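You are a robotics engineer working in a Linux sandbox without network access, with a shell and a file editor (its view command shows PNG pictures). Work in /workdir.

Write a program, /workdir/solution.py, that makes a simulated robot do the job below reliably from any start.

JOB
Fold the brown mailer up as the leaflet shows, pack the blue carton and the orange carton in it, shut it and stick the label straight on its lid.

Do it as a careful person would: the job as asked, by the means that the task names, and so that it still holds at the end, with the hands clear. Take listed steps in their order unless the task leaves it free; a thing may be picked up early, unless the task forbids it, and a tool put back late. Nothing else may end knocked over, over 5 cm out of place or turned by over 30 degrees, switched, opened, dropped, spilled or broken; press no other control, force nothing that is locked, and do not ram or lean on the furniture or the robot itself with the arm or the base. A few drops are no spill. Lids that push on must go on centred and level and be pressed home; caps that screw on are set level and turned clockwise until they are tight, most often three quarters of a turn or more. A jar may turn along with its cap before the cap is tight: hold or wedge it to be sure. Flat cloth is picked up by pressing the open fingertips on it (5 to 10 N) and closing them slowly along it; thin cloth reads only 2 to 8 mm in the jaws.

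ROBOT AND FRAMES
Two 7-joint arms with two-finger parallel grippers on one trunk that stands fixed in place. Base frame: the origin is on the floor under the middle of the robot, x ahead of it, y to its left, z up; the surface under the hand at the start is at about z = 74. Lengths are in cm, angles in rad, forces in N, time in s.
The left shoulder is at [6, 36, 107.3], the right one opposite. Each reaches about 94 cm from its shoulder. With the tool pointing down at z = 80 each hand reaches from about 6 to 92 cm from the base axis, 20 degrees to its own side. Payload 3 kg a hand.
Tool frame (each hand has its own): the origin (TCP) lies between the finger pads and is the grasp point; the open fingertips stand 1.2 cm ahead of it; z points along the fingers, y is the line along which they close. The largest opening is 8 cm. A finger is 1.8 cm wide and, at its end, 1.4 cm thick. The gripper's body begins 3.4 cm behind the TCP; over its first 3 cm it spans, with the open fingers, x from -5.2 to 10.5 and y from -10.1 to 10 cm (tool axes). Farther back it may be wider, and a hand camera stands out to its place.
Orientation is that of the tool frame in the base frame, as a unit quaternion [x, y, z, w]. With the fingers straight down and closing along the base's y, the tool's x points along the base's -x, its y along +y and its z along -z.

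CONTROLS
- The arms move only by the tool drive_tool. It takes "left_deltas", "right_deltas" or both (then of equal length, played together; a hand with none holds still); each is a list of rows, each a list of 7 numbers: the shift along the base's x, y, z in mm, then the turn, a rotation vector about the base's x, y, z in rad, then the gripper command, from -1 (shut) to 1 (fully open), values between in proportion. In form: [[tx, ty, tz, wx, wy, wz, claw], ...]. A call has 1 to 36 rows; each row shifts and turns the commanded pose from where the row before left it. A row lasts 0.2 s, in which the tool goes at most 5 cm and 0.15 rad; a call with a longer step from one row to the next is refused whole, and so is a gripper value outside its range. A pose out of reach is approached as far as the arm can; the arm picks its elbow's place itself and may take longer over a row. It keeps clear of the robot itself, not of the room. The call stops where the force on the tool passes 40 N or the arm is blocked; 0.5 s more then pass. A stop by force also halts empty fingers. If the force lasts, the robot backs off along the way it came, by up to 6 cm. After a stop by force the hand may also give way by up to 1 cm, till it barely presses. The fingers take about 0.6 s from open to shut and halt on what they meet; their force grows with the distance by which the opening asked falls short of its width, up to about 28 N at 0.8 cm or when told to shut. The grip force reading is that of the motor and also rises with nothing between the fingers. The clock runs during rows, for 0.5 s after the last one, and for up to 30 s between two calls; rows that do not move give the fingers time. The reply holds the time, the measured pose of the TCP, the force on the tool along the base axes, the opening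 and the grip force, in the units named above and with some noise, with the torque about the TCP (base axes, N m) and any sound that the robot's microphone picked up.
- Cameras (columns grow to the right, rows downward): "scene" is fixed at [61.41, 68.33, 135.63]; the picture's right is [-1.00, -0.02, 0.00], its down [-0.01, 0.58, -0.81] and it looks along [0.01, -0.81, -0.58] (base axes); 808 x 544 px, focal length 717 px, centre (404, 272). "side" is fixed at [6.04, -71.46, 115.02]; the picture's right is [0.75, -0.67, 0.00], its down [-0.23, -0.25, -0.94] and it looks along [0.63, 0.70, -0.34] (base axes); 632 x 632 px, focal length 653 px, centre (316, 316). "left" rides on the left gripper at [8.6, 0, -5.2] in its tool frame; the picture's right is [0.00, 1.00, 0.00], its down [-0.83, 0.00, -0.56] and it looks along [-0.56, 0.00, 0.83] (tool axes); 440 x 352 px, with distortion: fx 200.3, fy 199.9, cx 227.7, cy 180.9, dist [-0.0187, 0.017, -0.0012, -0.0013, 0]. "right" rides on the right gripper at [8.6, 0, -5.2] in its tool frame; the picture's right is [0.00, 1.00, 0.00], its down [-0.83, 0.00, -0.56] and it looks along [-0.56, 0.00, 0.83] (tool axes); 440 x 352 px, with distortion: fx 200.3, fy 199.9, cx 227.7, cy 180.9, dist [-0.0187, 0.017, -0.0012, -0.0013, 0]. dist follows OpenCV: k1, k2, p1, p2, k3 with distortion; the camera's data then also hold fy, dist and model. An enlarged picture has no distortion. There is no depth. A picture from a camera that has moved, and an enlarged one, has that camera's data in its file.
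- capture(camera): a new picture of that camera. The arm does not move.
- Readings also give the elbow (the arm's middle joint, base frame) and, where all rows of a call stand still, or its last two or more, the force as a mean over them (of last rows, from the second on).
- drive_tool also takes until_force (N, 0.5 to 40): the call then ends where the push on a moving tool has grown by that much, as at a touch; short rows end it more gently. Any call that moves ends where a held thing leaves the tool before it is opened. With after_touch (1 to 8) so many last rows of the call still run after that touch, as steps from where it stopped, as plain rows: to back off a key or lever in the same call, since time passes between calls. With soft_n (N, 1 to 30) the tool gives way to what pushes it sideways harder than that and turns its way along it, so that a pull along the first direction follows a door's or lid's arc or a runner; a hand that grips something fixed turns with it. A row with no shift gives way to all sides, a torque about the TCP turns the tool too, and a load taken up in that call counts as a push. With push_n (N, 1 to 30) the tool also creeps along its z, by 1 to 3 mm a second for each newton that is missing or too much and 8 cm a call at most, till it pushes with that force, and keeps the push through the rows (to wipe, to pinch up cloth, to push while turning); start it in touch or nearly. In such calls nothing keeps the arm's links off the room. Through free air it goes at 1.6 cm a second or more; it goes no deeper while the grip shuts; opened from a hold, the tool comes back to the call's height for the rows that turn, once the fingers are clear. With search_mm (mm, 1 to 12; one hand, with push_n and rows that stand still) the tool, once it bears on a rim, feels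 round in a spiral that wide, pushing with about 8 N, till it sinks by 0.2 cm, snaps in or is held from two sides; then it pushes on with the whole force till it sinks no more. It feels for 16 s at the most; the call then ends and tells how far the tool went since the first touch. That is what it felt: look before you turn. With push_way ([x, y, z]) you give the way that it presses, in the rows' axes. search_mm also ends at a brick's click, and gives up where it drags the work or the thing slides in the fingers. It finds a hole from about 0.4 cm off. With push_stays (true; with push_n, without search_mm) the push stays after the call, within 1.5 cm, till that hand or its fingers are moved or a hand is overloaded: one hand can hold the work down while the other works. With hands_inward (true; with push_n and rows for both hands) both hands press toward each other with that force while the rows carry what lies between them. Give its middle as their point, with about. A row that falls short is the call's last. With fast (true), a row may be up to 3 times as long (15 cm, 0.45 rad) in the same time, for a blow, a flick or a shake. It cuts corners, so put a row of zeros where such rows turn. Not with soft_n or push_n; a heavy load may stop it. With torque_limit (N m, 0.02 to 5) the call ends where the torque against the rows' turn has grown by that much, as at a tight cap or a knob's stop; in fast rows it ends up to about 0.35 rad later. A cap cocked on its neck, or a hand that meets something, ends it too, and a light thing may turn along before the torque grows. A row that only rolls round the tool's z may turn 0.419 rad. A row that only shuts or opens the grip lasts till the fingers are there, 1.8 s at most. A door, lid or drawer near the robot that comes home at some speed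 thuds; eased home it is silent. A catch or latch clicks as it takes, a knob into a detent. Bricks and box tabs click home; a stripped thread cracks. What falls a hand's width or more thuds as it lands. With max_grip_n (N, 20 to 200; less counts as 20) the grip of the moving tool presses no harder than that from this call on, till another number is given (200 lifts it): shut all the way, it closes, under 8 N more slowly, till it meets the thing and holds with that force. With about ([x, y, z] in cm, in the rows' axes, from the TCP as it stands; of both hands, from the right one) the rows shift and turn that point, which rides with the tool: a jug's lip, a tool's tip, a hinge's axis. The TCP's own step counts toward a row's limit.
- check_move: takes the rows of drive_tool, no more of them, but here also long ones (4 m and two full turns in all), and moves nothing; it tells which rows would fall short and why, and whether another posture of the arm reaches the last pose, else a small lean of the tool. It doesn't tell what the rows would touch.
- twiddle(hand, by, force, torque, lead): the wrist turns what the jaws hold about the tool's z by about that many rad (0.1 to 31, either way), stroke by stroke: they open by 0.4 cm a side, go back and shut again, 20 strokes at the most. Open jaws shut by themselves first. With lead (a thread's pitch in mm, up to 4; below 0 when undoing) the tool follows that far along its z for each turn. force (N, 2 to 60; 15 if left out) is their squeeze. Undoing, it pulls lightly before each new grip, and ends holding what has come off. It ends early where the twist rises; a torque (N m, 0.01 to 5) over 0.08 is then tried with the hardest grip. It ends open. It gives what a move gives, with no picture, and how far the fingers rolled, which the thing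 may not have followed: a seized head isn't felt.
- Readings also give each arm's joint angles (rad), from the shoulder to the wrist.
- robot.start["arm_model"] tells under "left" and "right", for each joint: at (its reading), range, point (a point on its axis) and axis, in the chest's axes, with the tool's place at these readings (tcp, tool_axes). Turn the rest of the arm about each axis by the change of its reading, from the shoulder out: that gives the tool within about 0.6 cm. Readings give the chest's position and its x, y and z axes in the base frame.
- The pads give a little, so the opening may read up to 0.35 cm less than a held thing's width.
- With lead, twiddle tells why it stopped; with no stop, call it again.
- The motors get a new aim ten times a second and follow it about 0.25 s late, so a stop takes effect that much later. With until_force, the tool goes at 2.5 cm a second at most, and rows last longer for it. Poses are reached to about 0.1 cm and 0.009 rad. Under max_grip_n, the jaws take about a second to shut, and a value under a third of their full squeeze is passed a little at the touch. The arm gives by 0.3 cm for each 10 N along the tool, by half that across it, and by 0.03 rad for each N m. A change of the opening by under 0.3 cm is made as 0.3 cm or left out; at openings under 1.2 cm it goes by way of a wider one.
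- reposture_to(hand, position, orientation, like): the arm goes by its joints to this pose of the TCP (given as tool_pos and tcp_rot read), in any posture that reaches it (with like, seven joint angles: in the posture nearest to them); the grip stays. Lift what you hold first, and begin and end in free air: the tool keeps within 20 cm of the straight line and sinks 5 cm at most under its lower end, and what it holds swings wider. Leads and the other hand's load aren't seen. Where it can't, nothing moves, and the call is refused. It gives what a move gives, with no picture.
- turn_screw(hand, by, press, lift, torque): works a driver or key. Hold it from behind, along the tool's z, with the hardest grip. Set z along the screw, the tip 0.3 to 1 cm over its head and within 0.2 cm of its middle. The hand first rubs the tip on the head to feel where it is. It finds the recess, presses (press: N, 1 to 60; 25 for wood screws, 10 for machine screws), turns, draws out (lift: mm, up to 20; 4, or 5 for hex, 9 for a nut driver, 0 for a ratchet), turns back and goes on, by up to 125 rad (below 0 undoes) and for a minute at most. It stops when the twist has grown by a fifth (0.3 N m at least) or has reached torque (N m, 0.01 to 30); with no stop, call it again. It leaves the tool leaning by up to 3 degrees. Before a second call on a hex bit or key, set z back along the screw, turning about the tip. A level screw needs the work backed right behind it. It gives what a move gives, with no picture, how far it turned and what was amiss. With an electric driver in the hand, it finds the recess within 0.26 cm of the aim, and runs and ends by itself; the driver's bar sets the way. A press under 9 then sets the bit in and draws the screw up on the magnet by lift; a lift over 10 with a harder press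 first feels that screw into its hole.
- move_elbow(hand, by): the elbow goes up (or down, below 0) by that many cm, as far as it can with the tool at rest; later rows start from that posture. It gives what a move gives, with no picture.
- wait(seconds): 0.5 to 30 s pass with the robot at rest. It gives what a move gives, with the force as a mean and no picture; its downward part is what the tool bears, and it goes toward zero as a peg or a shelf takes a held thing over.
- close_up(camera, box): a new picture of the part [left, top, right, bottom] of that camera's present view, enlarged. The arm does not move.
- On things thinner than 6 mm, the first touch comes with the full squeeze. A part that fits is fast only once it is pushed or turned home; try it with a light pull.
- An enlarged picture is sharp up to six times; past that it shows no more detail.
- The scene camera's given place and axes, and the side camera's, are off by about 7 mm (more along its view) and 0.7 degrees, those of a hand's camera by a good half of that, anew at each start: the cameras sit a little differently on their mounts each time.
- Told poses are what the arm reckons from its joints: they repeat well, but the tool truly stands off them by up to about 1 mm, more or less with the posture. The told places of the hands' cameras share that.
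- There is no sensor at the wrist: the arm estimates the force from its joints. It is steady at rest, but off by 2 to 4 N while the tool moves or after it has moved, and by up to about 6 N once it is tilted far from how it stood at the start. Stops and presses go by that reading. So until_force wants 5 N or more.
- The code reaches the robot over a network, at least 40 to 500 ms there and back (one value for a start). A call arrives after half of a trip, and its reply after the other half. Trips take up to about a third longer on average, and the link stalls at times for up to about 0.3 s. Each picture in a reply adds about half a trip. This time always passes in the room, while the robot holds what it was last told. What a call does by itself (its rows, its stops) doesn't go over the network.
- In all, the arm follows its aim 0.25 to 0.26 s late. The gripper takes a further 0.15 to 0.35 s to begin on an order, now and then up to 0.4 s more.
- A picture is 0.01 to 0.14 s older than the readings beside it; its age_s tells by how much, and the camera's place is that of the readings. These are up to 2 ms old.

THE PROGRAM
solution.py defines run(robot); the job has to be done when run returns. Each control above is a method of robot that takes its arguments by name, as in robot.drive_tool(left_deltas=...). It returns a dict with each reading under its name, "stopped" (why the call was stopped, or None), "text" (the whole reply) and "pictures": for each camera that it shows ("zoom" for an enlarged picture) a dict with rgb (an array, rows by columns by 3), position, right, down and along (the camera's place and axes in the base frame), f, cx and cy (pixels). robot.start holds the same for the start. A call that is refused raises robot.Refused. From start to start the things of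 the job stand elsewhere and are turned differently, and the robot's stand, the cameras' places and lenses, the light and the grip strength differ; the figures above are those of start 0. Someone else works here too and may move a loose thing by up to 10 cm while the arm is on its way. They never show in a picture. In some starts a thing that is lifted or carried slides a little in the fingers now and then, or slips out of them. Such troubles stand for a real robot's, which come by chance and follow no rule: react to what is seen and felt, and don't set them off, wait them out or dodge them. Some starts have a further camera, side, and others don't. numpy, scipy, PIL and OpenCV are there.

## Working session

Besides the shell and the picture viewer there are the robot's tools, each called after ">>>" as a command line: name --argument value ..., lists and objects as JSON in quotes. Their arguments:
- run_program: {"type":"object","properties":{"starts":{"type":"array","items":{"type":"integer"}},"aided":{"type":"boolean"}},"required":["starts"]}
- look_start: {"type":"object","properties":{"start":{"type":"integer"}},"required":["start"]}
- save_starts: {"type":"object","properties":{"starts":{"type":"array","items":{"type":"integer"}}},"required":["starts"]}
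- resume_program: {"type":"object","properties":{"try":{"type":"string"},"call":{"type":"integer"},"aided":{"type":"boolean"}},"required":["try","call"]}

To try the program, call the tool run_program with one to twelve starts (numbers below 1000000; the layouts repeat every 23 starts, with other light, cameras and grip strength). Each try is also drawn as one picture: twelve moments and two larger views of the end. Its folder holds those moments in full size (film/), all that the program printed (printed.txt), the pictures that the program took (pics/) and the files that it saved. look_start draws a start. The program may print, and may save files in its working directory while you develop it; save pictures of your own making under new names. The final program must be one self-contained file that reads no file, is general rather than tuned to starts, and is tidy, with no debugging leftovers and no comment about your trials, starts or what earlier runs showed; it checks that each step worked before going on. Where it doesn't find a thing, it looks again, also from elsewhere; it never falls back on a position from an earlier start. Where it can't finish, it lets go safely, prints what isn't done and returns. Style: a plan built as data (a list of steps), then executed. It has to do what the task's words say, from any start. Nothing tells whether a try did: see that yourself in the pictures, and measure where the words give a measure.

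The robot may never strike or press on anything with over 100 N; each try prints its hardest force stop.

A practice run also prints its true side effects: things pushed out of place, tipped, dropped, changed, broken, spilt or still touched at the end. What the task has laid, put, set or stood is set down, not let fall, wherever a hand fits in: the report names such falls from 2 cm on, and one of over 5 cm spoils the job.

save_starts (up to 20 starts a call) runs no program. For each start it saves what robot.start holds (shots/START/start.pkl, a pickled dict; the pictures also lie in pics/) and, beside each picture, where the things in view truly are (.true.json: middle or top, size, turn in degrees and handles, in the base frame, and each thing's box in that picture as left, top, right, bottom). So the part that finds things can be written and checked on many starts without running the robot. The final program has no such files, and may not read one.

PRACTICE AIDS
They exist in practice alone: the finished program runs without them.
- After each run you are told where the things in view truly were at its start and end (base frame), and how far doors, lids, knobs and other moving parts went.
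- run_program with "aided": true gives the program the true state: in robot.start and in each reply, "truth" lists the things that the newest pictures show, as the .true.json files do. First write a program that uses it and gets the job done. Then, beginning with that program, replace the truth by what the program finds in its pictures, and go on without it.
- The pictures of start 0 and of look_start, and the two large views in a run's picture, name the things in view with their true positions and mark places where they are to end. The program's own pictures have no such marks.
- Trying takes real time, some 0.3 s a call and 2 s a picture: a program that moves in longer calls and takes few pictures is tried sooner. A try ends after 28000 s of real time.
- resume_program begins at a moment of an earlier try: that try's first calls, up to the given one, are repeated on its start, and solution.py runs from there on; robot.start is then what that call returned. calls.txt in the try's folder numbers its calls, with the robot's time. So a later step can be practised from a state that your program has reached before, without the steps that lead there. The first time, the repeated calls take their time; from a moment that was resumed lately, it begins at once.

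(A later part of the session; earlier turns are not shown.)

>>> run_program --starts '[178,166,173,179,181,162,164,169]' --aided true

```text
start 178: the program ran to its end; ended at 817 s after 369 calls; force stops 1, the hardest at 40 N; side effects: none; picture: runs/076_start178/film.png
truly, at the start (base frame, cm): brown mailer middle [66.9, 11.1, 74.1], turned -148.0 degrees; blue carton middle [59.0, -31.4, 75.1], turned -41.0 degrees; brown mailer inside top [67.2, 10.8, 74.3], turned -148.0 degrees; orange carton middle [59.4, -13.3, 75.1], turned 109.0 degrees; label middle [76.4, 32.0, 81.5], turned -88.0 degrees; brown mailer front wall middle [62.7, 17.9, 74.1], turned to 0.0 degrees (shut 90.0, open 0.0); brown mailer right front ear middle [53.6, 12.1, 74.1], turned to -0.0 degrees (shut 90.0, open 0.0); brown mailer left front ear middle [72.0, 23.5, 74.1], turned to -0.0 degrees (shut 90.0, open 0.0); brown mailer right outer wall middle [57.2, 5.1, 74.1], turned to -0.0 degrees (shut 90.0, open 0.0); label feeder middle [81.0, 32.2, 77.7], turned -88.0 degrees; brown mailer right wall top middle [54.6, 3.5, 74.1], turned to 0.0 degrees (shut 90.0, open 0.0); brown mailer right lid wing middle [67.2, -7.6, 74.1], turned to 0.0 degrees (shut 90.0, open 0.0); brown mailer left outer wall middle [76.7, 17.2, 74.1], turned to -0.0 degrees (shut 90.0, open 0.0); brown mailer right inner wall middle [52.1, 1.9, 74.1], turned to 0.0 degrees (shut 90.0, open 0.0); brown mailer left wall top middle [79.3, 18.7, 74.1], turned to 0.0 degrees (shut 90.0, open 0.0); brown mailer right back ear middle [61.9, -1.3, 74.1], turned to 0.0 degrees (shut 90.0, open 0.0)
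truly, at the end (base frame, cm): brown mailer middle [56.8, 6.1, 74.1], turned -91.0 degrees; blue carton middle [57.0, 10.7, 75.4], turned -91.0 degrees; brown mailer inside top [57.2, 6.1, 74.3], turned -91.0 degrees; orange carton middle [57.0, 3.7, 75.4], turned 89.0 degrees; label middle [56.6, 2.8, 79.4], turned -90.0 degrees; brown mailer left wall top middle [57.0, 14.7, 79.5], turned to 78.7 degrees (shut 90.0, open 0.0); brown mailer right wall top middle [56.7, -2.4, 79.5], turned to 88.4 degrees (shut 90.0, open 0.0); brown mailer left back ear middle [60.0, 14.6, 76.6], turned to 89.5 degrees (shut 90.0, open 0.0); brown mailer right back ear middle [59.7, -2.4, 76.6], turned to 89.5 degrees (shut 90.0, open 0.0); brown mailer left outer wall middle [57.0, 15.0, 76.8], turned to 89.6 degrees (shut 90.0, open 0.0); brown mailer right outer wall middle [56.7, -2.7, 76.8], turned to 89.5 degrees (shut 90.0, open 0.0); brown mailer left inner wall middle [57.0, 14.3, 77.0], turned to 100.4 degrees (shut 90.0, open 0.0); brown mailer left lid wing middle [57.0, 13.9, 77.3], turned to 88.8 degrees (shut 90.0, open 0.0); brown mailer right lid wing middle [56.8, -1.6, 77.3], turned to 88.8 degrees (shut 90.0, open 0.0); brown mailer right inner wall middle [56.7, -2.0, 76.9], turned to 90.8 degrees (shut 90.0, open 0.0); label feeder middle [80.9, 32.2, 77.7], turned -88.0 degrees
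truly, parts that move: brown mailer front wall turns from 90 (shut) to 0 (open) degrees: 0 at the start, -0.2 to 148.3 on the way, 89.4 at the end; brown mailer right front ear turns from 90 (shut) to 0 (open) degrees: -0 at the start, -33.9 to 159.9 on the way, 89.5 at the end; brown mailer left front ear turns from 90 (shut) to 0 (open) degrees: -0 at the start, -33.9 to 150.3 on the way, 89.5 at the end; brown mailer right outer wall turns from 90 (shut) to 0 (open) degrees: -0 at the start, -0.1 to 90.5 on the way, 89.5 at the end; brown mailer right wall top turns from 90 (shut) to 0 (open) degrees: 0 at the start, -0.4 to 99.2 on the way, 88.4 at the end; brown mailer right lid wing turns from 90 (shut) to 0 (open) degrees: 0 at the start, -10.7 to 152.8 on the way, 88.8 at the end; brown mailer left outer wall turns from 90 (shut) to 0 (open) degrees: -0 at the start, -0 to 90.3 on the way, 89.6 at the end; brown mailer right inner wall turns from 90 (shut) to 0 (open) degrees: 0 at the start, 0 to 97.8 on the way, 90.8 at the end
END

start 166: the program ran to its end; ended at 795 s after 400 calls; force stops 1, the hardest at 40 N; side effects: none; picture: runs/076_start166/film.png
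truly, at the start (base frame, cm): brown mailer middle [61.5, -18.7, 74.1], turned -90.0 degrees; blue carton middle [87.7, -40.8, 75.1], turned -156.0 degrees; brown mailer inside top [61.9, -18.7, 74.3], turned -90.0 degrees; orange carton middle [70.3, -44.8, 75.1], turned -93.0 degrees; label middle [59.9, 14.6, 81.5], turned -105.0 degrees; brown mailer right front ear middle [53.6, -29.6, 74.1], turned to -0.0 degrees (shut 90.0, open 0.0); label feeder middle [64.3, 13.4, 77.7], turned -105.0 degrees; brown mailer right inner wall middle [61.6, -36.1, 74.1], turned to 0.0 degrees (shut 90.0, open 0.0); brown mailer left inner wall middle [61.3, -1.3, 74.1], turned to 0.0 degrees (shut 90.0, open 0.0); brown mailer right wall top middle [61.6, -33.2, 74.1], turned to 0.0 degrees (shut 90.0, open 0.0); brown mailer left wall top middle [61.4, -4.2, 74.1], turned to 0.0 degrees (shut 90.0, open 0.0); brown mailer left front ear middle [53.5, -7.9, 74.1], turned to -0.0 degrees (shut 90.0, open 0.0); brown mailer right outer wall middle [61.5, -30.2, 74.1], turned to -0.0 degrees (shut 90.0, open 0.0); brown mailer left outer wall middle [61.4, -7.2, 74.1], turned to -0.0 degrees (shut 90.0, open 0.0); brown mailer front wall middle [53.4, -18.7, 74.1], turned to 0.0 degrees (shut 90.0, open 0.0); brown mailer left back ear middle [69.3, -7.8, 74.1], turned to 0.0 degrees (shut 90.0, open 0.0)
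truly, at the end (base frame, cm): brown mailer middle [57.0, -4.9, 74.1], turned -91.0 degrees; blue carton middle [57.3, -0.9, 75.4], turned 89.0 degrees; orange carton middle [57.2, -7.4, 75.4], turned -90.0 degrees; label middle [57.0, -8.0, 79.4], turned -91.0 degrees; label feeder middle [64.3, 13.4, 77.7], turned -105.0 degrees; brown mailer left wall top middle [57.2, 3.6, 79.5], turned to 82.6 degrees (shut 90.0, open 0.0); brown mailer right wall top middle [56.9, -13.4, 79.5], turned to 87.9 degrees (shut 90.0, open 0.0); brown mailer right back ear middle [59.9, -13.5, 76.6], turned to 89.5 degrees (shut 90.0, open 0.0); brown mailer left outer wall middle [57.2, 3.9, 76.8], turned to 89.5 degrees (shut 90.0, open 0.0); brown mailer right outer wall middle [56.9, -13.8, 76.8], turned to 89.5 degrees (shut 90.0, open 0.0); brown mailer left inner wall middle [57.2, 3.2, 76.9], turned to 96.6 degrees (shut 90.0, open 0.0); brown mailer left lid wing middle [57.2, 2.8, 77.3], turned to 88.8 degrees (shut 90.0, open 0.0); brown mailer right lid wing middle [56.9, -12.6, 77.3], turned to 88.8 degrees (shut 90.0, open 0.0); brown mailer right inner wall middle [56.9, -13.0, 76.9], turned to 91.3 degrees (shut 90.0, open 0.0); brown mailer right front ear middle [53.8, -13.4, 76.7], turned to 89.5 degrees (shut 90.0, open 0.0); brown mailer lid middle [57.1, -4.9, 79.2], turned to 91.5 degrees (shut 90.0, open 0.0)
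truly, parts that move: brown mailer right front ear turns from 90 (shut) to 0 (open) degrees: -0 at the start, -27.9 to 151.5 on the way, 89.5 at the end; brown mailer right inner wall turns from 90 (shut) to 0 (open) degrees: 0 at the start, 0 to 99.9 on the way, 91.3 at the end; brown mailer left inner wall turns from 90 (shut) to 0 (open) degrees: 0 at the start, 0 to 105 on the way, 96.6 at the end; brown mailer right wall top turns from 90 (shut) to 0 (open) degrees: 0 at the start, -0.5 to 98.6 on the way, 87.9 at the end; brown mailer left wall top turns from 90 (shut) to 0 (open) degrees: 0 at the start, -0.5 to 84.7 on the way, 82.6 at the end; brown mailer left front ear turns from 90 (shut) to 0 (open) degrees: -0 at the start, -27.9 to 148.1 on the way, 89.5 at the end; brown mailer right outer wall turns from 90 (shut) to 0 (open) degrees: -0 at the start, -0.1 to 90 on the way, 89.5 at the end; brown mailer left outer wall turns from 90 (shut) to 0 (open) degrees: -0 at the start, -0 to 90.5 on the way, 89.5 at the end
END

start 173: the program ran to its end; ended at 785 s after 362 calls; force stops 2, the hardest at 44 N; side effects: pk mailer on the floor; pk blue pack on the floor; pk orange pack on the floor; pk orange pack was dropped, not set down; orange carton was let fall 71 cm into its place; picture: runs/076_start173/film.png
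truly, at the start (base frame, cm): brown mailer middle [63.2, -8.9, 74.1], turned -123.0 degrees; blue carton middle [63.8, -46.4, 75.1], turned 111.0 degrees; brown mailer inside top [63.6, -9.2, 74.3], turned -123.0 degrees; orange carton middle [82.2, -33.7, 75.1], turned -30.0 degrees; label middle [72.2, 15.6, 81.5], turned -84.0 degrees; brown mailer right inner wall middle [53.8, -23.6, 74.1], turned to 0.0 degrees (shut 90.0, open 0.0); brown mailer right wall top middle [55.4, -21.1, 74.1], turned to 0.0 degrees (shut 90.0, open 0.0); brown mailer front wall middle [56.5, -4.6, 74.1], turned to 0.0 degrees (shut 90.0, open 0.0); brown mailer right front ear middle [50.7, -13.8, 74.1], turned to -0.0 degrees (shut 90.0, open 0.0); brown mailer right outer wall middle [57.0, -18.6, 74.1], turned to -0.0 degrees (shut 90.0, open 0.0); brown mailer left front ear middle [62.5, 4.5, 74.1], turned to -0.0 degrees (shut 90.0, open 0.0); brown mailer right back ear middle [64.0, -22.4, 74.1], turned to 0.0 degrees (shut 90.0, open 0.0); brown mailer right lid wing middle [71.5, -25.7, 74.1], turned to 0.0 degrees (shut 90.0, open 0.0); brown mailer left outer wall middle [69.5, 0.7, 74.1], turned to -0.0 degrees (shut 90.0, open 0.0)
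truly, at the end (base frame, cm): brown mailer middle [30.9, -27.2, 0.1], turned -23.0 degrees; orange carton middle [38.7, 5.9, 1.1], turned -64.0 degrees; label middle [72.2, 15.6, 81.5], turned -84.0 degrees; label feeder middle [76.7, 16.0, 77.7], turned -84.0 degrees
truly, parts that move: brown mailer right inner wall turns from 90 (shut) to 0 (open) degrees: 0 at the start, 0 to 98.7 on the way, 90.9 at the end; brown mailer right wall top turns from 90 (shut) to 0 (open) degrees: 0 at the start, -0.4 to 98.4 on the way, 88.3 at the end; brown mailer front wall turns from 90 (shut) to 0 (open) degrees: 0 at the start, -0.5 to 146 on the way, 89.5 at the end; brown mailer right front ear turns from 90 (shut) to 0 (open) degrees: -0 at the start, -27.2 to 158 on the way, 89.5 at the end; brown mailer right outer wall turns from 90 (shut) to 0 (open) degrees: -0 at the start, -0.4 to 90 on the way, 89.5 at the end; brown mailer left front ear turns from 90 (shut) to 0 (open) degrees: -0 at the start, -27.2 to 146.3 on the way, 89.5 at the end; brown mailer right back ear turns from 90 (shut) to 0 (open) degrees: 0 at the start, -16.4 to 151 on the way, 89.5 at the end; brown mailer right lid wing turns from 90 (shut) to 0 (open) degrees: 0 at the start, -10.9 to 24.8 on the way, 1.8 at the end
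GAVE UP pack the orange carton the mailer does not look as it should

start 179: the program ran to its end; ended at 851 s after 353 calls; force stops 2, the hardest at 40 N; side effects: none; picture: runs/076_start179/film.png
truly, at the start (base frame, cm): brown mailer middle [67.5, 5.0, 74.1], turned 158.0 degrees; blue carton middle [67.7, -26.9, 75.1], turned -151.0 degrees; brown mailer inside top [67.4, 4.6, 74.3], turned 158.0 degrees; orange carton middle [82.9, -19.1, 75.1], turned -167.0 degrees; label middle [87.8, 42.0, 81.5], turned -114.0 degrees; brown mailer right front ear middle [60.5, 16.4, 74.1], turned to -0.0 degrees (shut 90.0, open 0.0); brown mailer front wall middle [70.6, 12.4, 74.1], turned to 0.0 degrees (shut 90.0, open 0.0); brown mailer tuck flap middle [58.7, -16.8, 74.1], turned to -0.0 degrees (shut 90.0, open 0.0); brown mailer right wall top middle [54.1, 10.4, 74.1], turned to -0.0 degrees (shut 90.0, open 0.0); brown mailer right inner wall middle [51.4, 11.5, 74.1], turned to -0.0 degrees (shut 90.0, open 0.0); brown mailer right outer wall middle [56.9, 9.3, 74.1], turned to -0.0 degrees (shut 90.0, open 0.0); brown mailer right lid wing middle [52.6, -6.3, 74.1], turned to 0.0 degrees (shut 90.0, open 0.0); brown mailer lid middle [61.5, -9.8, 74.1], turned to -0.0 degrees (shut 90.0, open 0.0); label feeder middle [91.9, 40.1, 77.7], turned -114.0 degrees; brown mailer left front ear middle [80.6, 8.2, 74.1], turned to -0.0 degrees (shut 90.0, open 0.0); brown mailer left lid wing middle [70.4, -13.5, 74.1], turned to 0.0 degrees (shut 90.0, open 0.0)
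truly, at the end (base frame, cm): brown mailer middle [60.1, 8.4, 74.1], turned -91.0 degrees; blue carton middle [60.5, 12.9, 75.4], turned 89.0 degrees; brown mailer inside top [60.5, 8.4, 74.3], turned -91.0 degrees; orange carton middle [60.3, 6.0, 75.4], turned 90.0 degrees; label middle [87.8, 42.0, 81.5], turned -114.0 degrees; brown mailer right wall top middle [60.0, -0.1, 79.5], turned to 89.1 degrees (shut 90.0, open 0.0); brown mailer left wall top middle [60.2, 16.9, 79.5], turned to 78.2 degrees (shut 90.0, open 0.0); brown mailer right outer wall middle [60.0, -0.5, 76.8], turned to 89.5 degrees (shut 90.0, open 0.0); brown mailer left outer wall middle [60.2, 17.2, 76.8], turned to 89.6 degrees (shut 90.0, open 0.0); brown mailer right back ear middle [63.0, -0.2, 76.6], turned to 89.5 degrees (shut 90.0, open 0.0); brown mailer right lid wing middle [60.0, 0.6, 77.5], turned to 88.7 degrees (shut 90.0, open 0.0); brown mailer left back ear middle [63.2, 16.9, 76.6], turned to 89.5 degrees (shut 90.0, open 0.0); brown mailer left lid wing middle [60.1, 16.1, 77.5], turned to 88.7 degrees (shut 90.0, open 0.0); brown mailer right inner wall middle [60.0, 0.2, 76.9], turned to 90.1 degrees (shut 90.0, open 0.0); brown mailer left inner wall middle [60.2, 16.5, 77.0], turned to 100.9 degrees (shut 90.0, open 0.0); brown mailer right front ear middle [56.9, -0.1, 76.7], turned to 89.5 degrees (shut 90.0, open 0.0)
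truly, parts that move: brown mailer right front ear turns from 90 (shut) to 0 (open) degrees: -0 at the start, -52.8 to 147.3 on the way, 89.5 at the end; brown mailer front wall turns from 90 (shut) to 0 (open) degrees: 0 at the start, -0.9 to 153.6 on the way, 89.2 at the end; brown mailer tuck flap turns from 90 (shut) to 0 (open) degrees: -0 at the start, -0.6 to 102.3 on the way, 90.4 at the end; brown mailer right wall top turns from 90 (shut) to 0 (open) degrees: -0 at the start, -0.6 to 99.4 on the way, 89.1 at the end; brown mailer right inner wall turns from 90 (shut) to 0 (open) degrees: -0 at the start, -0.5 to 98.4 on the way, 90.1 at the end; brown mailer right outer wall turns from 90 (shut) to 0 (open) degrees: -0 at the start, -1.2 to 90.5 on the way, 89.5 at the end; brown mailer right lid wing turns from 90 (shut) to 0 (open) degrees: 0 at the start, -10.6 to 154.3 on the way, 88.7 at the end; brown mailer lid turns from 90 (shut) to 0 (open) degrees: -0 at the start, -19.1 to 89.2 on the way, 89.2 at the end
GAVE UP stick the label on every try has failed

start 181: the program ran to its end; ended at 794 s after 421 calls; force stops 3, the hardest at 48 N; side effects: none; picture: runs/076_start181/film.png
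truly, at the start (base frame, cm): brown mailer middle [65.1, 11.4, 74.1], turned -172.0 degrees; blue carton middle [64.4, -39.8, 75.1], turned 129.0 degrees; brown mailer inside top [65.1, 11.0, 74.3], turned -172.0 degrees; orange carton middle [69.5, -29.4, 75.1], turned 2.0 degrees; label middle [60.0, 31.5, 81.5], turned -106.0 degrees; brown mailer right front ear middle [53.2, 17.7, 74.1], turned to -0.0 degrees (shut 90.0, open 0.0); brown mailer right inner wall middle [47.8, 8.9, 74.1], turned to 0.0 degrees (shut 90.0, open 0.0); label feeder middle [64.4, 30.3, 77.7], turned -106.0 degrees; brown mailer right wall top middle [50.7, 9.4, 74.1], turned to 0.0 degrees (shut 90.0, open 0.0); brown mailer right outer wall middle [53.7, 9.8, 74.1], turned to -0.0 degrees (shut 90.0, open 0.0); brown mailer front wall middle [63.9, 19.3, 74.1], turned to 0.0 degrees (shut 90.0, open 0.0); brown mailer right back ear middle [55.4, 2.0, 74.1], turned to 0.0 degrees (shut 90.0, open 0.0); brown mailer right lid wing middle [57.8, -5.9, 74.1], turned to 0.0 degrees (shut 90.0, open 0.0); brown mailer tuck flap middle [68.4, -11.8, 74.1], turned to -0.0 degrees (shut 90.0, open 0.0); brown mailer back wall middle [66.2, 3.4, 74.1], turned to -0.0 degrees (shut 90.0, open 0.0); brown mailer left front ear middle [74.7, 20.8, 74.1], turned to -0.0 degrees (shut 90.0, open 0.0)
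truly, at the end (base frame, cm): brown mailer middle [56.9, -5.0, 74.1], turned -90.0 degrees; blue carton middle [57.5, -0.6, 75.4], turned 89.0 degrees; orange carton middle [57.3, -7.4, 75.4], turned -90.0 degrees; label middle [57.0, -8.1, 79.4], turned -90.0 degrees; label feeder middle [64.4, 30.3, 77.7], turned -106.0 degrees; brown mailer left wall top middle [56.9, 3.5, 79.5], turned to 85.4 degrees (shut 90.0, open 0.0); brown mailer right wall top middle [56.8, -13.5, 79.5], turned to 89.7 degrees (shut 90.0, open 0.0); brown mailer right back ear middle [59.8, -13.5, 76.6], turned to 89.5 degrees (shut 90.0, open 0.0); brown mailer left outer wall middle [56.9, 3.8, 76.8], turned to 89.5 degrees (shut 90.0, open 0.0); brown mailer right outer wall middle [56.8, -13.9, 76.8], turned to 89.5 degrees (shut 90.0, open 0.0); brown mailer left lid wing middle [56.9, 2.7, 77.3], turned to 88.8 degrees (shut 90.0, open 0.0); brown mailer left inner wall middle [56.9, 3.1, 76.9], turned to 93.8 degrees (shut 90.0, open 0.0); brown mailer right lid wing middle [56.9, -12.8, 77.3], turned to 88.8 degrees (shut 90.0, open 0.0); brown mailer right inner wall middle [56.8, -13.1, 76.9], turned to 89.6 degrees (shut 90.0, open 0.0); brown mailer left front ear middle [53.8, 3.5, 76.7], turned to 89.5 degrees (shut 90.0, open 0.0); brown mailer right front ear middle [53.8, -13.5, 76.7], turned to 89.5 degrees (shut 90.0, open 0.0)
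truly, parts that move: brown mailer right front ear turns from 90 (shut) to 0 (open) degrees: -0 at the start, -33.1 to 144.1 on the way, 89.5 at the end; brown mailer right inner wall turns from 90 (shut) to 0 (open) degrees: 0 at the start, 0 to 99.8 on the way, 89.6 at the end; brown mailer right wall top turns from 90 (shut) to 0 (open) degrees: 0 at the start, -0.4 to 98.9 on the way, 89.7 at the end; brown mailer right outer wall turns from 90 (shut) to 0 (open) degrees: -0 at the start, -0.7 to 89.8 on the way, 89.5 at the end; brown mailer front wall turns from 90 (shut) to 0 (open) degrees: 0 at the start, 0 to 148.2 on the way, 89.4 at the end; brown mailer right back ear turns from 90 (shut) to 0 (open) degrees: 0 at the start, -14.5 to 147.2 on the way, 89.5 at the end; brown mailer right lid wing turns from 90 (shut) to 0 (open) degrees: 0 at the start, -10.3 to 151.1 on the way, 88.8 at the end; brown mailer tuck flap turns from 90 (shut) to 0 (open) degrees: -0 at the start, -0 to 102.7 on the way, 88 at the end
END

start 162: the program ran to its end; ended at 587 s after 311 calls; force stops 0; side effects: none; picture: runs/076_start162/film.png
truly, at the start (base frame, cm): brown mailer middle [58.5, 5.5, 74.1], turned -61.0 degrees; blue carton middle [60.8, -22.2, 75.1], turned 29.0 degrees; brown mailer inside top [58.8, 5.7, 74.3], turned -61.0 degrees; orange carton middle [73.6, -24.1, 75.1], turned 130.0 degrees; label middle [70.2, 33.8, 81.5], turned -70.0 degrees; brown mailer left inner wall middle [50.1, 20.8, 74.1], turned to 0.0 degrees (shut 90.0, open 0.0); brown mailer left wall top middle [51.5, 18.2, 74.1], turned to 0.0 degrees (shut 90.0, open 0.0); brown mailer left outer wall middle [52.9, 15.6, 74.1], turned to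 -0.0 degrees (shut 90.0, open 0.0); brown mailer left back ear middle [60.2, 18.8, 74.1], turned to 0.0 degrees (shut 90.0, open 0.0); brown mailer left front ear middle [46.3, 11.2, 74.1], turned to -0.0 degrees (shut 90.0, open 0.0); brown mailer left lid wing middle [67.9, 21.7, 74.1], turned to 0.0 degrees (shut 90.0, open 0.0); brown mailer back wall middle [65.5, 9.4, 74.1], turned to -0.0 degrees (shut 90.0, open 0.0); label feeder middle [74.4, 35.4, 77.7], turned -70.0 degrees; brown mailer right inner wall middle [66.9, -9.7, 74.1], turned to 0.0 degrees (shut 90.0, open 0.0); brown mailer right front ear middle [56.8, -7.8, 74.1], turned to -0.0 degrees (shut 90.0, open 0.0); brown mailer right wall top middle [65.5, -7.2, 74.1], turned to 0.0 degrees (shut 90.0, open 0.0)
truly, at the end (base frame, cm): brown mailer middle [49.2, 23.6, 79.5], turned -88.0 degrees; blue carton middle [55.0, 28.3, 75.4], turned -88.0 degrees; brown mailer inside top [49.4, 23.6, 79.2], turned -88.0 degrees; orange carton middle [55.4, 20.9, 75.4], turned 92.0 degrees; label middle [70.2, 33.8, 81.5], turned -70.0 degrees; brown mailer front wall middle [51.8, 23.7, 85.0], turned to 89.1 degrees (shut 90.0, open 0.0); brown mailer right front ear middle [52.0, 15.2, 82.7], turned to 89.5 degrees (shut 90.0, open 0.0); brown mailer right wall top middle [54.8, 15.3, 79.6], turned to 88.3 degrees (shut 90.0, open 0.0); brown mailer right inner wall middle [52.2, 15.6, 79.6], turned to 90.9 degrees (shut 90.0, open 0.0); brown mailer right outer wall middle [52.2, 14.9, 79.6], turned to 89.5 degrees (shut 90.0, open 0.0); brown mailer right lid wing middle [60.2, 16.1, 76.1], turned to 86.3 degrees (shut 90.0, open 0.0); brown mailer left front ear middle [51.5, 32.2, 82.7], turned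 to 89.5 degrees (shut 90.0, open 0.0); brown mailer right back ear middle [52.1, 15.2, 76.5], turned to 89.5 degrees (shut 90.0, open 0.0); brown mailer left wall top middle [54.3, 32.3, 79.6], turned to 83.6 degrees (shut 90.0, open 0.0); brown mailer left inner wall middle [51.8, 31.9, 79.6], turned to 95.6 degrees (shut 90.0, open 0.0); brown mailer lid middle [59.8, 24.0, 74.1], turned to -0.0 degrees (shut 90.0, open 0.0)
truly, parts that move: brown mailer left inner wall turns from 90 (shut) to 0 (open) degrees: 0 at the start, 0 to 99.9 on the way, 95.6 at the end; brown mailer left wall top turns from 90 (shut) to 0 (open) degrees: 0 at the start, -0.5 to 92.7 on the way, 83.6 at the end; brown mailer left outer wall turns from 90 (shut) to 0 (open) degrees: -0 at the start, -0 to 90.4 on the way, 89.5 at the end; brown mailer left back ear turns from 90 (shut) to 0 (open) degrees: 0 at the start, -16.4 to 149.8 on the way, 89.5 at the end; brown mailer left front ear turns from 90 (shut) to 0 (open) degrees: -0 at the start, -28.7 to 149.6 on the way, 89.5 at the end; brown mailer left lid wing turns from 90 (shut) to 0 (open) degrees: 0 at the start, 0 to 154.7 on the way, 84.2 at the end; brown mailer back wall turns from 90 (shut) to 0 (open) degrees: -0 at the start, -0 to 143.6 on the way, 89.5 at the end; brown mailer right inner wall turns from 90 (shut) to 0 (open) degrees: 0 at the start, 0 to 97.7 on the way, 90.9 at the end
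GAVE UP fold the right wing the mailer does not look as it should

start 164: the program ran to its end; ended at 585 s after 268 calls; force stops 2, the hardest at 58 N; side effects: pk orange pack was dropped, not set down; orange carton was let fall 5 cm into its place; picture: runs/076_start164/film.png
truly, at the start (base frame, cm): brown mailer middle [64.2, 0.5, 74.1], turned 61.0 degrees; blue carton middle [71.0, -18.9, 75.1], turned -33.0 degrees; brown mailer inside top [63.8, 0.7, 74.3], turned 61.0 degrees; orange carton middle [74.5, -32.8, 75.1], turned 35.0 degrees; label middle [79.2, 35.7, 81.5], turned -124.0 degrees; brown mailer left inner wall middle [55.7, -14.7, 74.1], turned to 0.0 degrees (shut 90.0, open 0.0); brown mailer left wall top middle [57.1, -12.1, 74.1], turned to 0.0 degrees (shut 90.0, open 0.0); brown mailer right lid wing middle [54.8, 16.7, 74.1], turned to 0.0 degrees (shut 90.0, open 0.0); brown mailer right back ear middle [62.5, 13.8, 74.1], turned to 0.0 degrees (shut 90.0, open 0.0); brown mailer left outer wall middle [58.5, -9.5, 74.1], turned to -0.0 degrees (shut 90.0, open 0.0); brown mailer right inner wall middle [72.7, 15.7, 74.1], turned to 0.0 degrees (shut 90.0, open 0.0); label feeder middle [83.0, 33.2, 77.7], turned -124.0 degrees; brown mailer left front ear middle [65.8, -12.8, 74.1], turned to -0.0 degrees (shut 90.0, open 0.0); brown mailer right wall top middle [71.2, 13.2, 74.1], turned to 0.0 degrees (shut 90.0, open 0.0); brown mailer left back ear middle [52.0, -5.1, 74.1], turned to 0.0 degrees (shut 90.0, open 0.0); brown mailer right outer wall middle [69.8, 10.5, 74.1], turned to -0.0 degrees (shut 90.0, open 0.0)
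truly, at the end (base frame, cm): brown mailer middle [59.6, 8.0, 74.1], turned -88.0 degrees; blue carton middle [59.8, 11.8, 75.4], turned -89.0 degrees; brown mailer inside top [60.0, 8.0, 74.3], turned -88.0 degrees; orange carton middle [57.2, -5.4, 75.1], turned -102.0 degrees; label middle [79.2, 35.7, 81.5], turned -124.0 degrees; brown mailer left lid wing middle [65.5, 17.8, 84.8], turned to 1.3 degrees (shut 90.0, open 0.0); brown mailer right lid wing middle [66.2, -1.4, 84.7], turned to -1.6 degrees (shut 90.0, open 0.0); brown mailer right wall top middle [59.9, -0.5, 79.4], turned to 92.3 degrees (shut 90.0, open 0.0); brown mailer left wall top middle [59.3, 16.5, 79.5], turned to 84.2 degrees (shut 90.0, open 0.0); brown mailer right outer wall middle [59.9, -0.9, 76.8], turned to 89.5 degrees (shut 90.0, open 0.0); brown mailer right back ear middle [62.9, -0.4, 76.7], turned to 89.5 degrees (shut 90.0, open 0.0); brown mailer left back ear middle [62.4, 16.6, 76.7], turned to 89.5 degrees (shut 90.0, open 0.0); brown mailer left outer wall middle [59.3, 16.8, 76.8], turned to 89.5 degrees (shut 90.0, open 0.0); brown mailer right inner wall middle [59.9, -0.2, 76.8], turned to 86.9 degrees (shut 90.0, open 0.0); brown mailer left inner wall middle [59.3, 16.1, 76.9], turned to 95.0 degrees (shut 90.0, open 0.0); brown mailer tuck flap middle [66.8, 8.2, 92.1], turned to 0.2 degrees (shut 90.0, open 0.0)
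truly, parts that move: brown mailer left inner wall turns from 90 (shut) to 0 (open) degrees: 0 at the start, -0.4 to 111.4 on the way, 95 at the end; brown mailer left wall top turns from 90 (shut) to 0 (open) degrees: 0 at the start, -0.5 to 85.7 on the way, 84.2 at the end; brown mailer right lid wing turns from 90 (shut) to 0 (open) degrees: 0 at the start, -10.2 to 24.5 on the way, -1.6 at the end; brown mailer right back ear turns from 90 (shut) to 0 (open) degrees: 0 at the start, -13.5 to 146.9 on the way, 89.5 at the end; brown mailer left outer wall turns from 90 (shut) to 0 (open) degrees: -0 at the start, -0.2 to 90.3 on the way, 89.5 at the end; brown mailer right inner wall turns from 90 (shut) to 0 (open) degrees: 0 at the start, 0 to 99.1 on the way, 86.9 at the end; brown mailer left front ear turns from 90 (shut) to 0 (open) degrees: -0 at the start, -28 to 151.3 on the way, 89.5 at the end; brown mailer right wall top turns from 90 (shut) to 0 (open) degrees: 0 at the start, -0.4 to 99.3 on the way, 92.3 at the end
GAVE UP pack the orange carton every try has failed

start 169: the program ran to its end; ended at 639 s after 326 calls; force stops 1, the hardest at 40 N; side effects: pk label is still touched; picture: runs/076_start169/film.png
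truly, at the start (base frame, cm): brown mailer middle [67.8, -12.3, 74.1], turned -3.0 degrees; blue carton middle [68.2, -36.1, 75.1], turned -136.0 degrees; brown mailer inside top [67.8, -11.9, 74.3], turned -3.0 degrees; orange carton middle [57.6, -34.2, 75.1], turned 10.0 degrees; label middle [72.6, 34.2, 81.5], turned -109.0 degrees; brown mailer left front ear middle [56.6, -19.7, 74.1], turned to -0.0 degrees (shut 90.0, open 0.0); brown mailer front wall middle [67.4, -20.4, 74.1], turned to 0.0 degrees (shut 90.0, open 0.0); brown mailer left wall top middle [53.3, -11.7, 74.1], turned to -0.0 degrees (shut 90.0, open 0.0); brown mailer left outer wall middle [56.3, -11.8, 74.1], turned to -0.0 degrees (shut 90.0, open 0.0); brown mailer left inner wall middle [50.4, -11.5, 74.1], turned to -0.0 degrees (shut 90.0, open 0.0); brown mailer left back ear middle [57.3, -3.9, 74.1], turned to 0.0 degrees (shut 90.0, open 0.0); brown mailer left lid wing middle [58.9, 4.1, 74.1], turned to 0.0 degrees (shut 90.0, open 0.0); brown mailer right front ear middle [78.2, -20.8, 74.1], turned to -0.0 degrees (shut 90.0, open 0.0); brown mailer back wall middle [68.2, -4.3, 74.1], turned to -0.0 degrees (shut 90.0, open 0.0); brown mailer tuck flap middle [68.9, 11.1, 74.1], turned to -0.0 degrees (shut 90.0, open 0.0); brown mailer right outer wall middle [79.3, -12.9, 74.1], turned to -0.0 degrees (shut 90.0, open 0.0)
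truly, at the end (base frame, cm): label middle [59.3, 24.8, 90.5], turned -131.0 degrees; brown mailer right wall top middle [56.4, -6.5, 79.5], turned to 87.6 degrees (shut 90.0, open 0.0); label feeder middle [76.9, 32.7, 77.7], turned -109.0 degrees; brown mailer left wall top middle [55.0, 10.5, 79.5], turned to 79.1 degrees (shut 90.0, open 0.0); brown mailer right outer wall middle [56.5, -6.8, 76.8], turned to 89.5 degrees (shut 90.0, open 0.0); brown mailer right lid wing middle [56.3, -5.7, 77.4], turned to 88.7 degrees (shut 90.0, open 0.0); brown mailer right inner wall middle [56.4, -6.1, 76.9], turned to 91.6 degrees (shut 90.0, open 0.0); brown mailer left outer wall middle [55.0, 10.8, 76.8], turned to 89.6 degrees (shut 90.0, open 0.0); brown mailer left lid wing middle [55.0, 9.7, 77.4], turned to 88.8 degrees (shut 90.0, open 0.0); brown mailer left inner wall middle [55.0, 10.1, 77.0], turned to 99.9 degrees (shut 90.0, open 0.0); brown mailer lid middle [55.8, 2.0, 79.4], turned to 89.7 degrees (shut 90.0, open 0.0); brown mailer back wall middle [61.0, 2.5, 76.8], turned to 91.2 degrees (shut 90.0, open 0.0); brown mailer tuck flap middle [50.6, 1.6, 77.0], turned to 89.8 degrees (shut 90.0, open 0.0); brown mailer front wall middle [50.3, 1.5, 76.8], turned to 89.2 degrees (shut 90.0, open 0.0); brake ring middle [85.5, -50.7, 74.5], turned -90.0 degrees
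truly, parts that move: brown mailer left front ear turns from 90 (shut) to 0 (open) degrees: -0 at the start, -28.8 to 148.3 on the way, 89.5 at the end; brown mailer front wall turns from 90 (shut) to 0 (open) degrees: 0 at the start, -0.4 to 147.2 on the way, 89.2 at the end; brown mailer left wall top turns from 90 (shut) to 0 (open) degrees: -0 at the start, -0.6 to 88.4 on the way, 79.1 at the end; brown mailer left outer wall turns from 90 (shut) to 0 (open) degrees: -0 at the start, -0 to 90.5 on the way, 89.6 at the end; brown mailer left inner wall turns from 90 (shut) to 0 (open) degrees: -0 at the start, -0 to 104 on the way, 99.9 at the end; brown mailer left back ear turns from 90 (shut) to 0 (open) degrees: 0 at the start, -16.1 to 148.1 on the way, 89.5 at the end; brown mailer left lid wing turns from 90 (shut) to 0 (open) degrees: 0 at the start, -0.3 to 153.1 on the way, 88.8 at the end; brown mailer right front ear turns from 90 (shut) to 0 (open) degrees: -0 at the start, -28.8 to 151.3 on the way, 89.5 at the end
END
```

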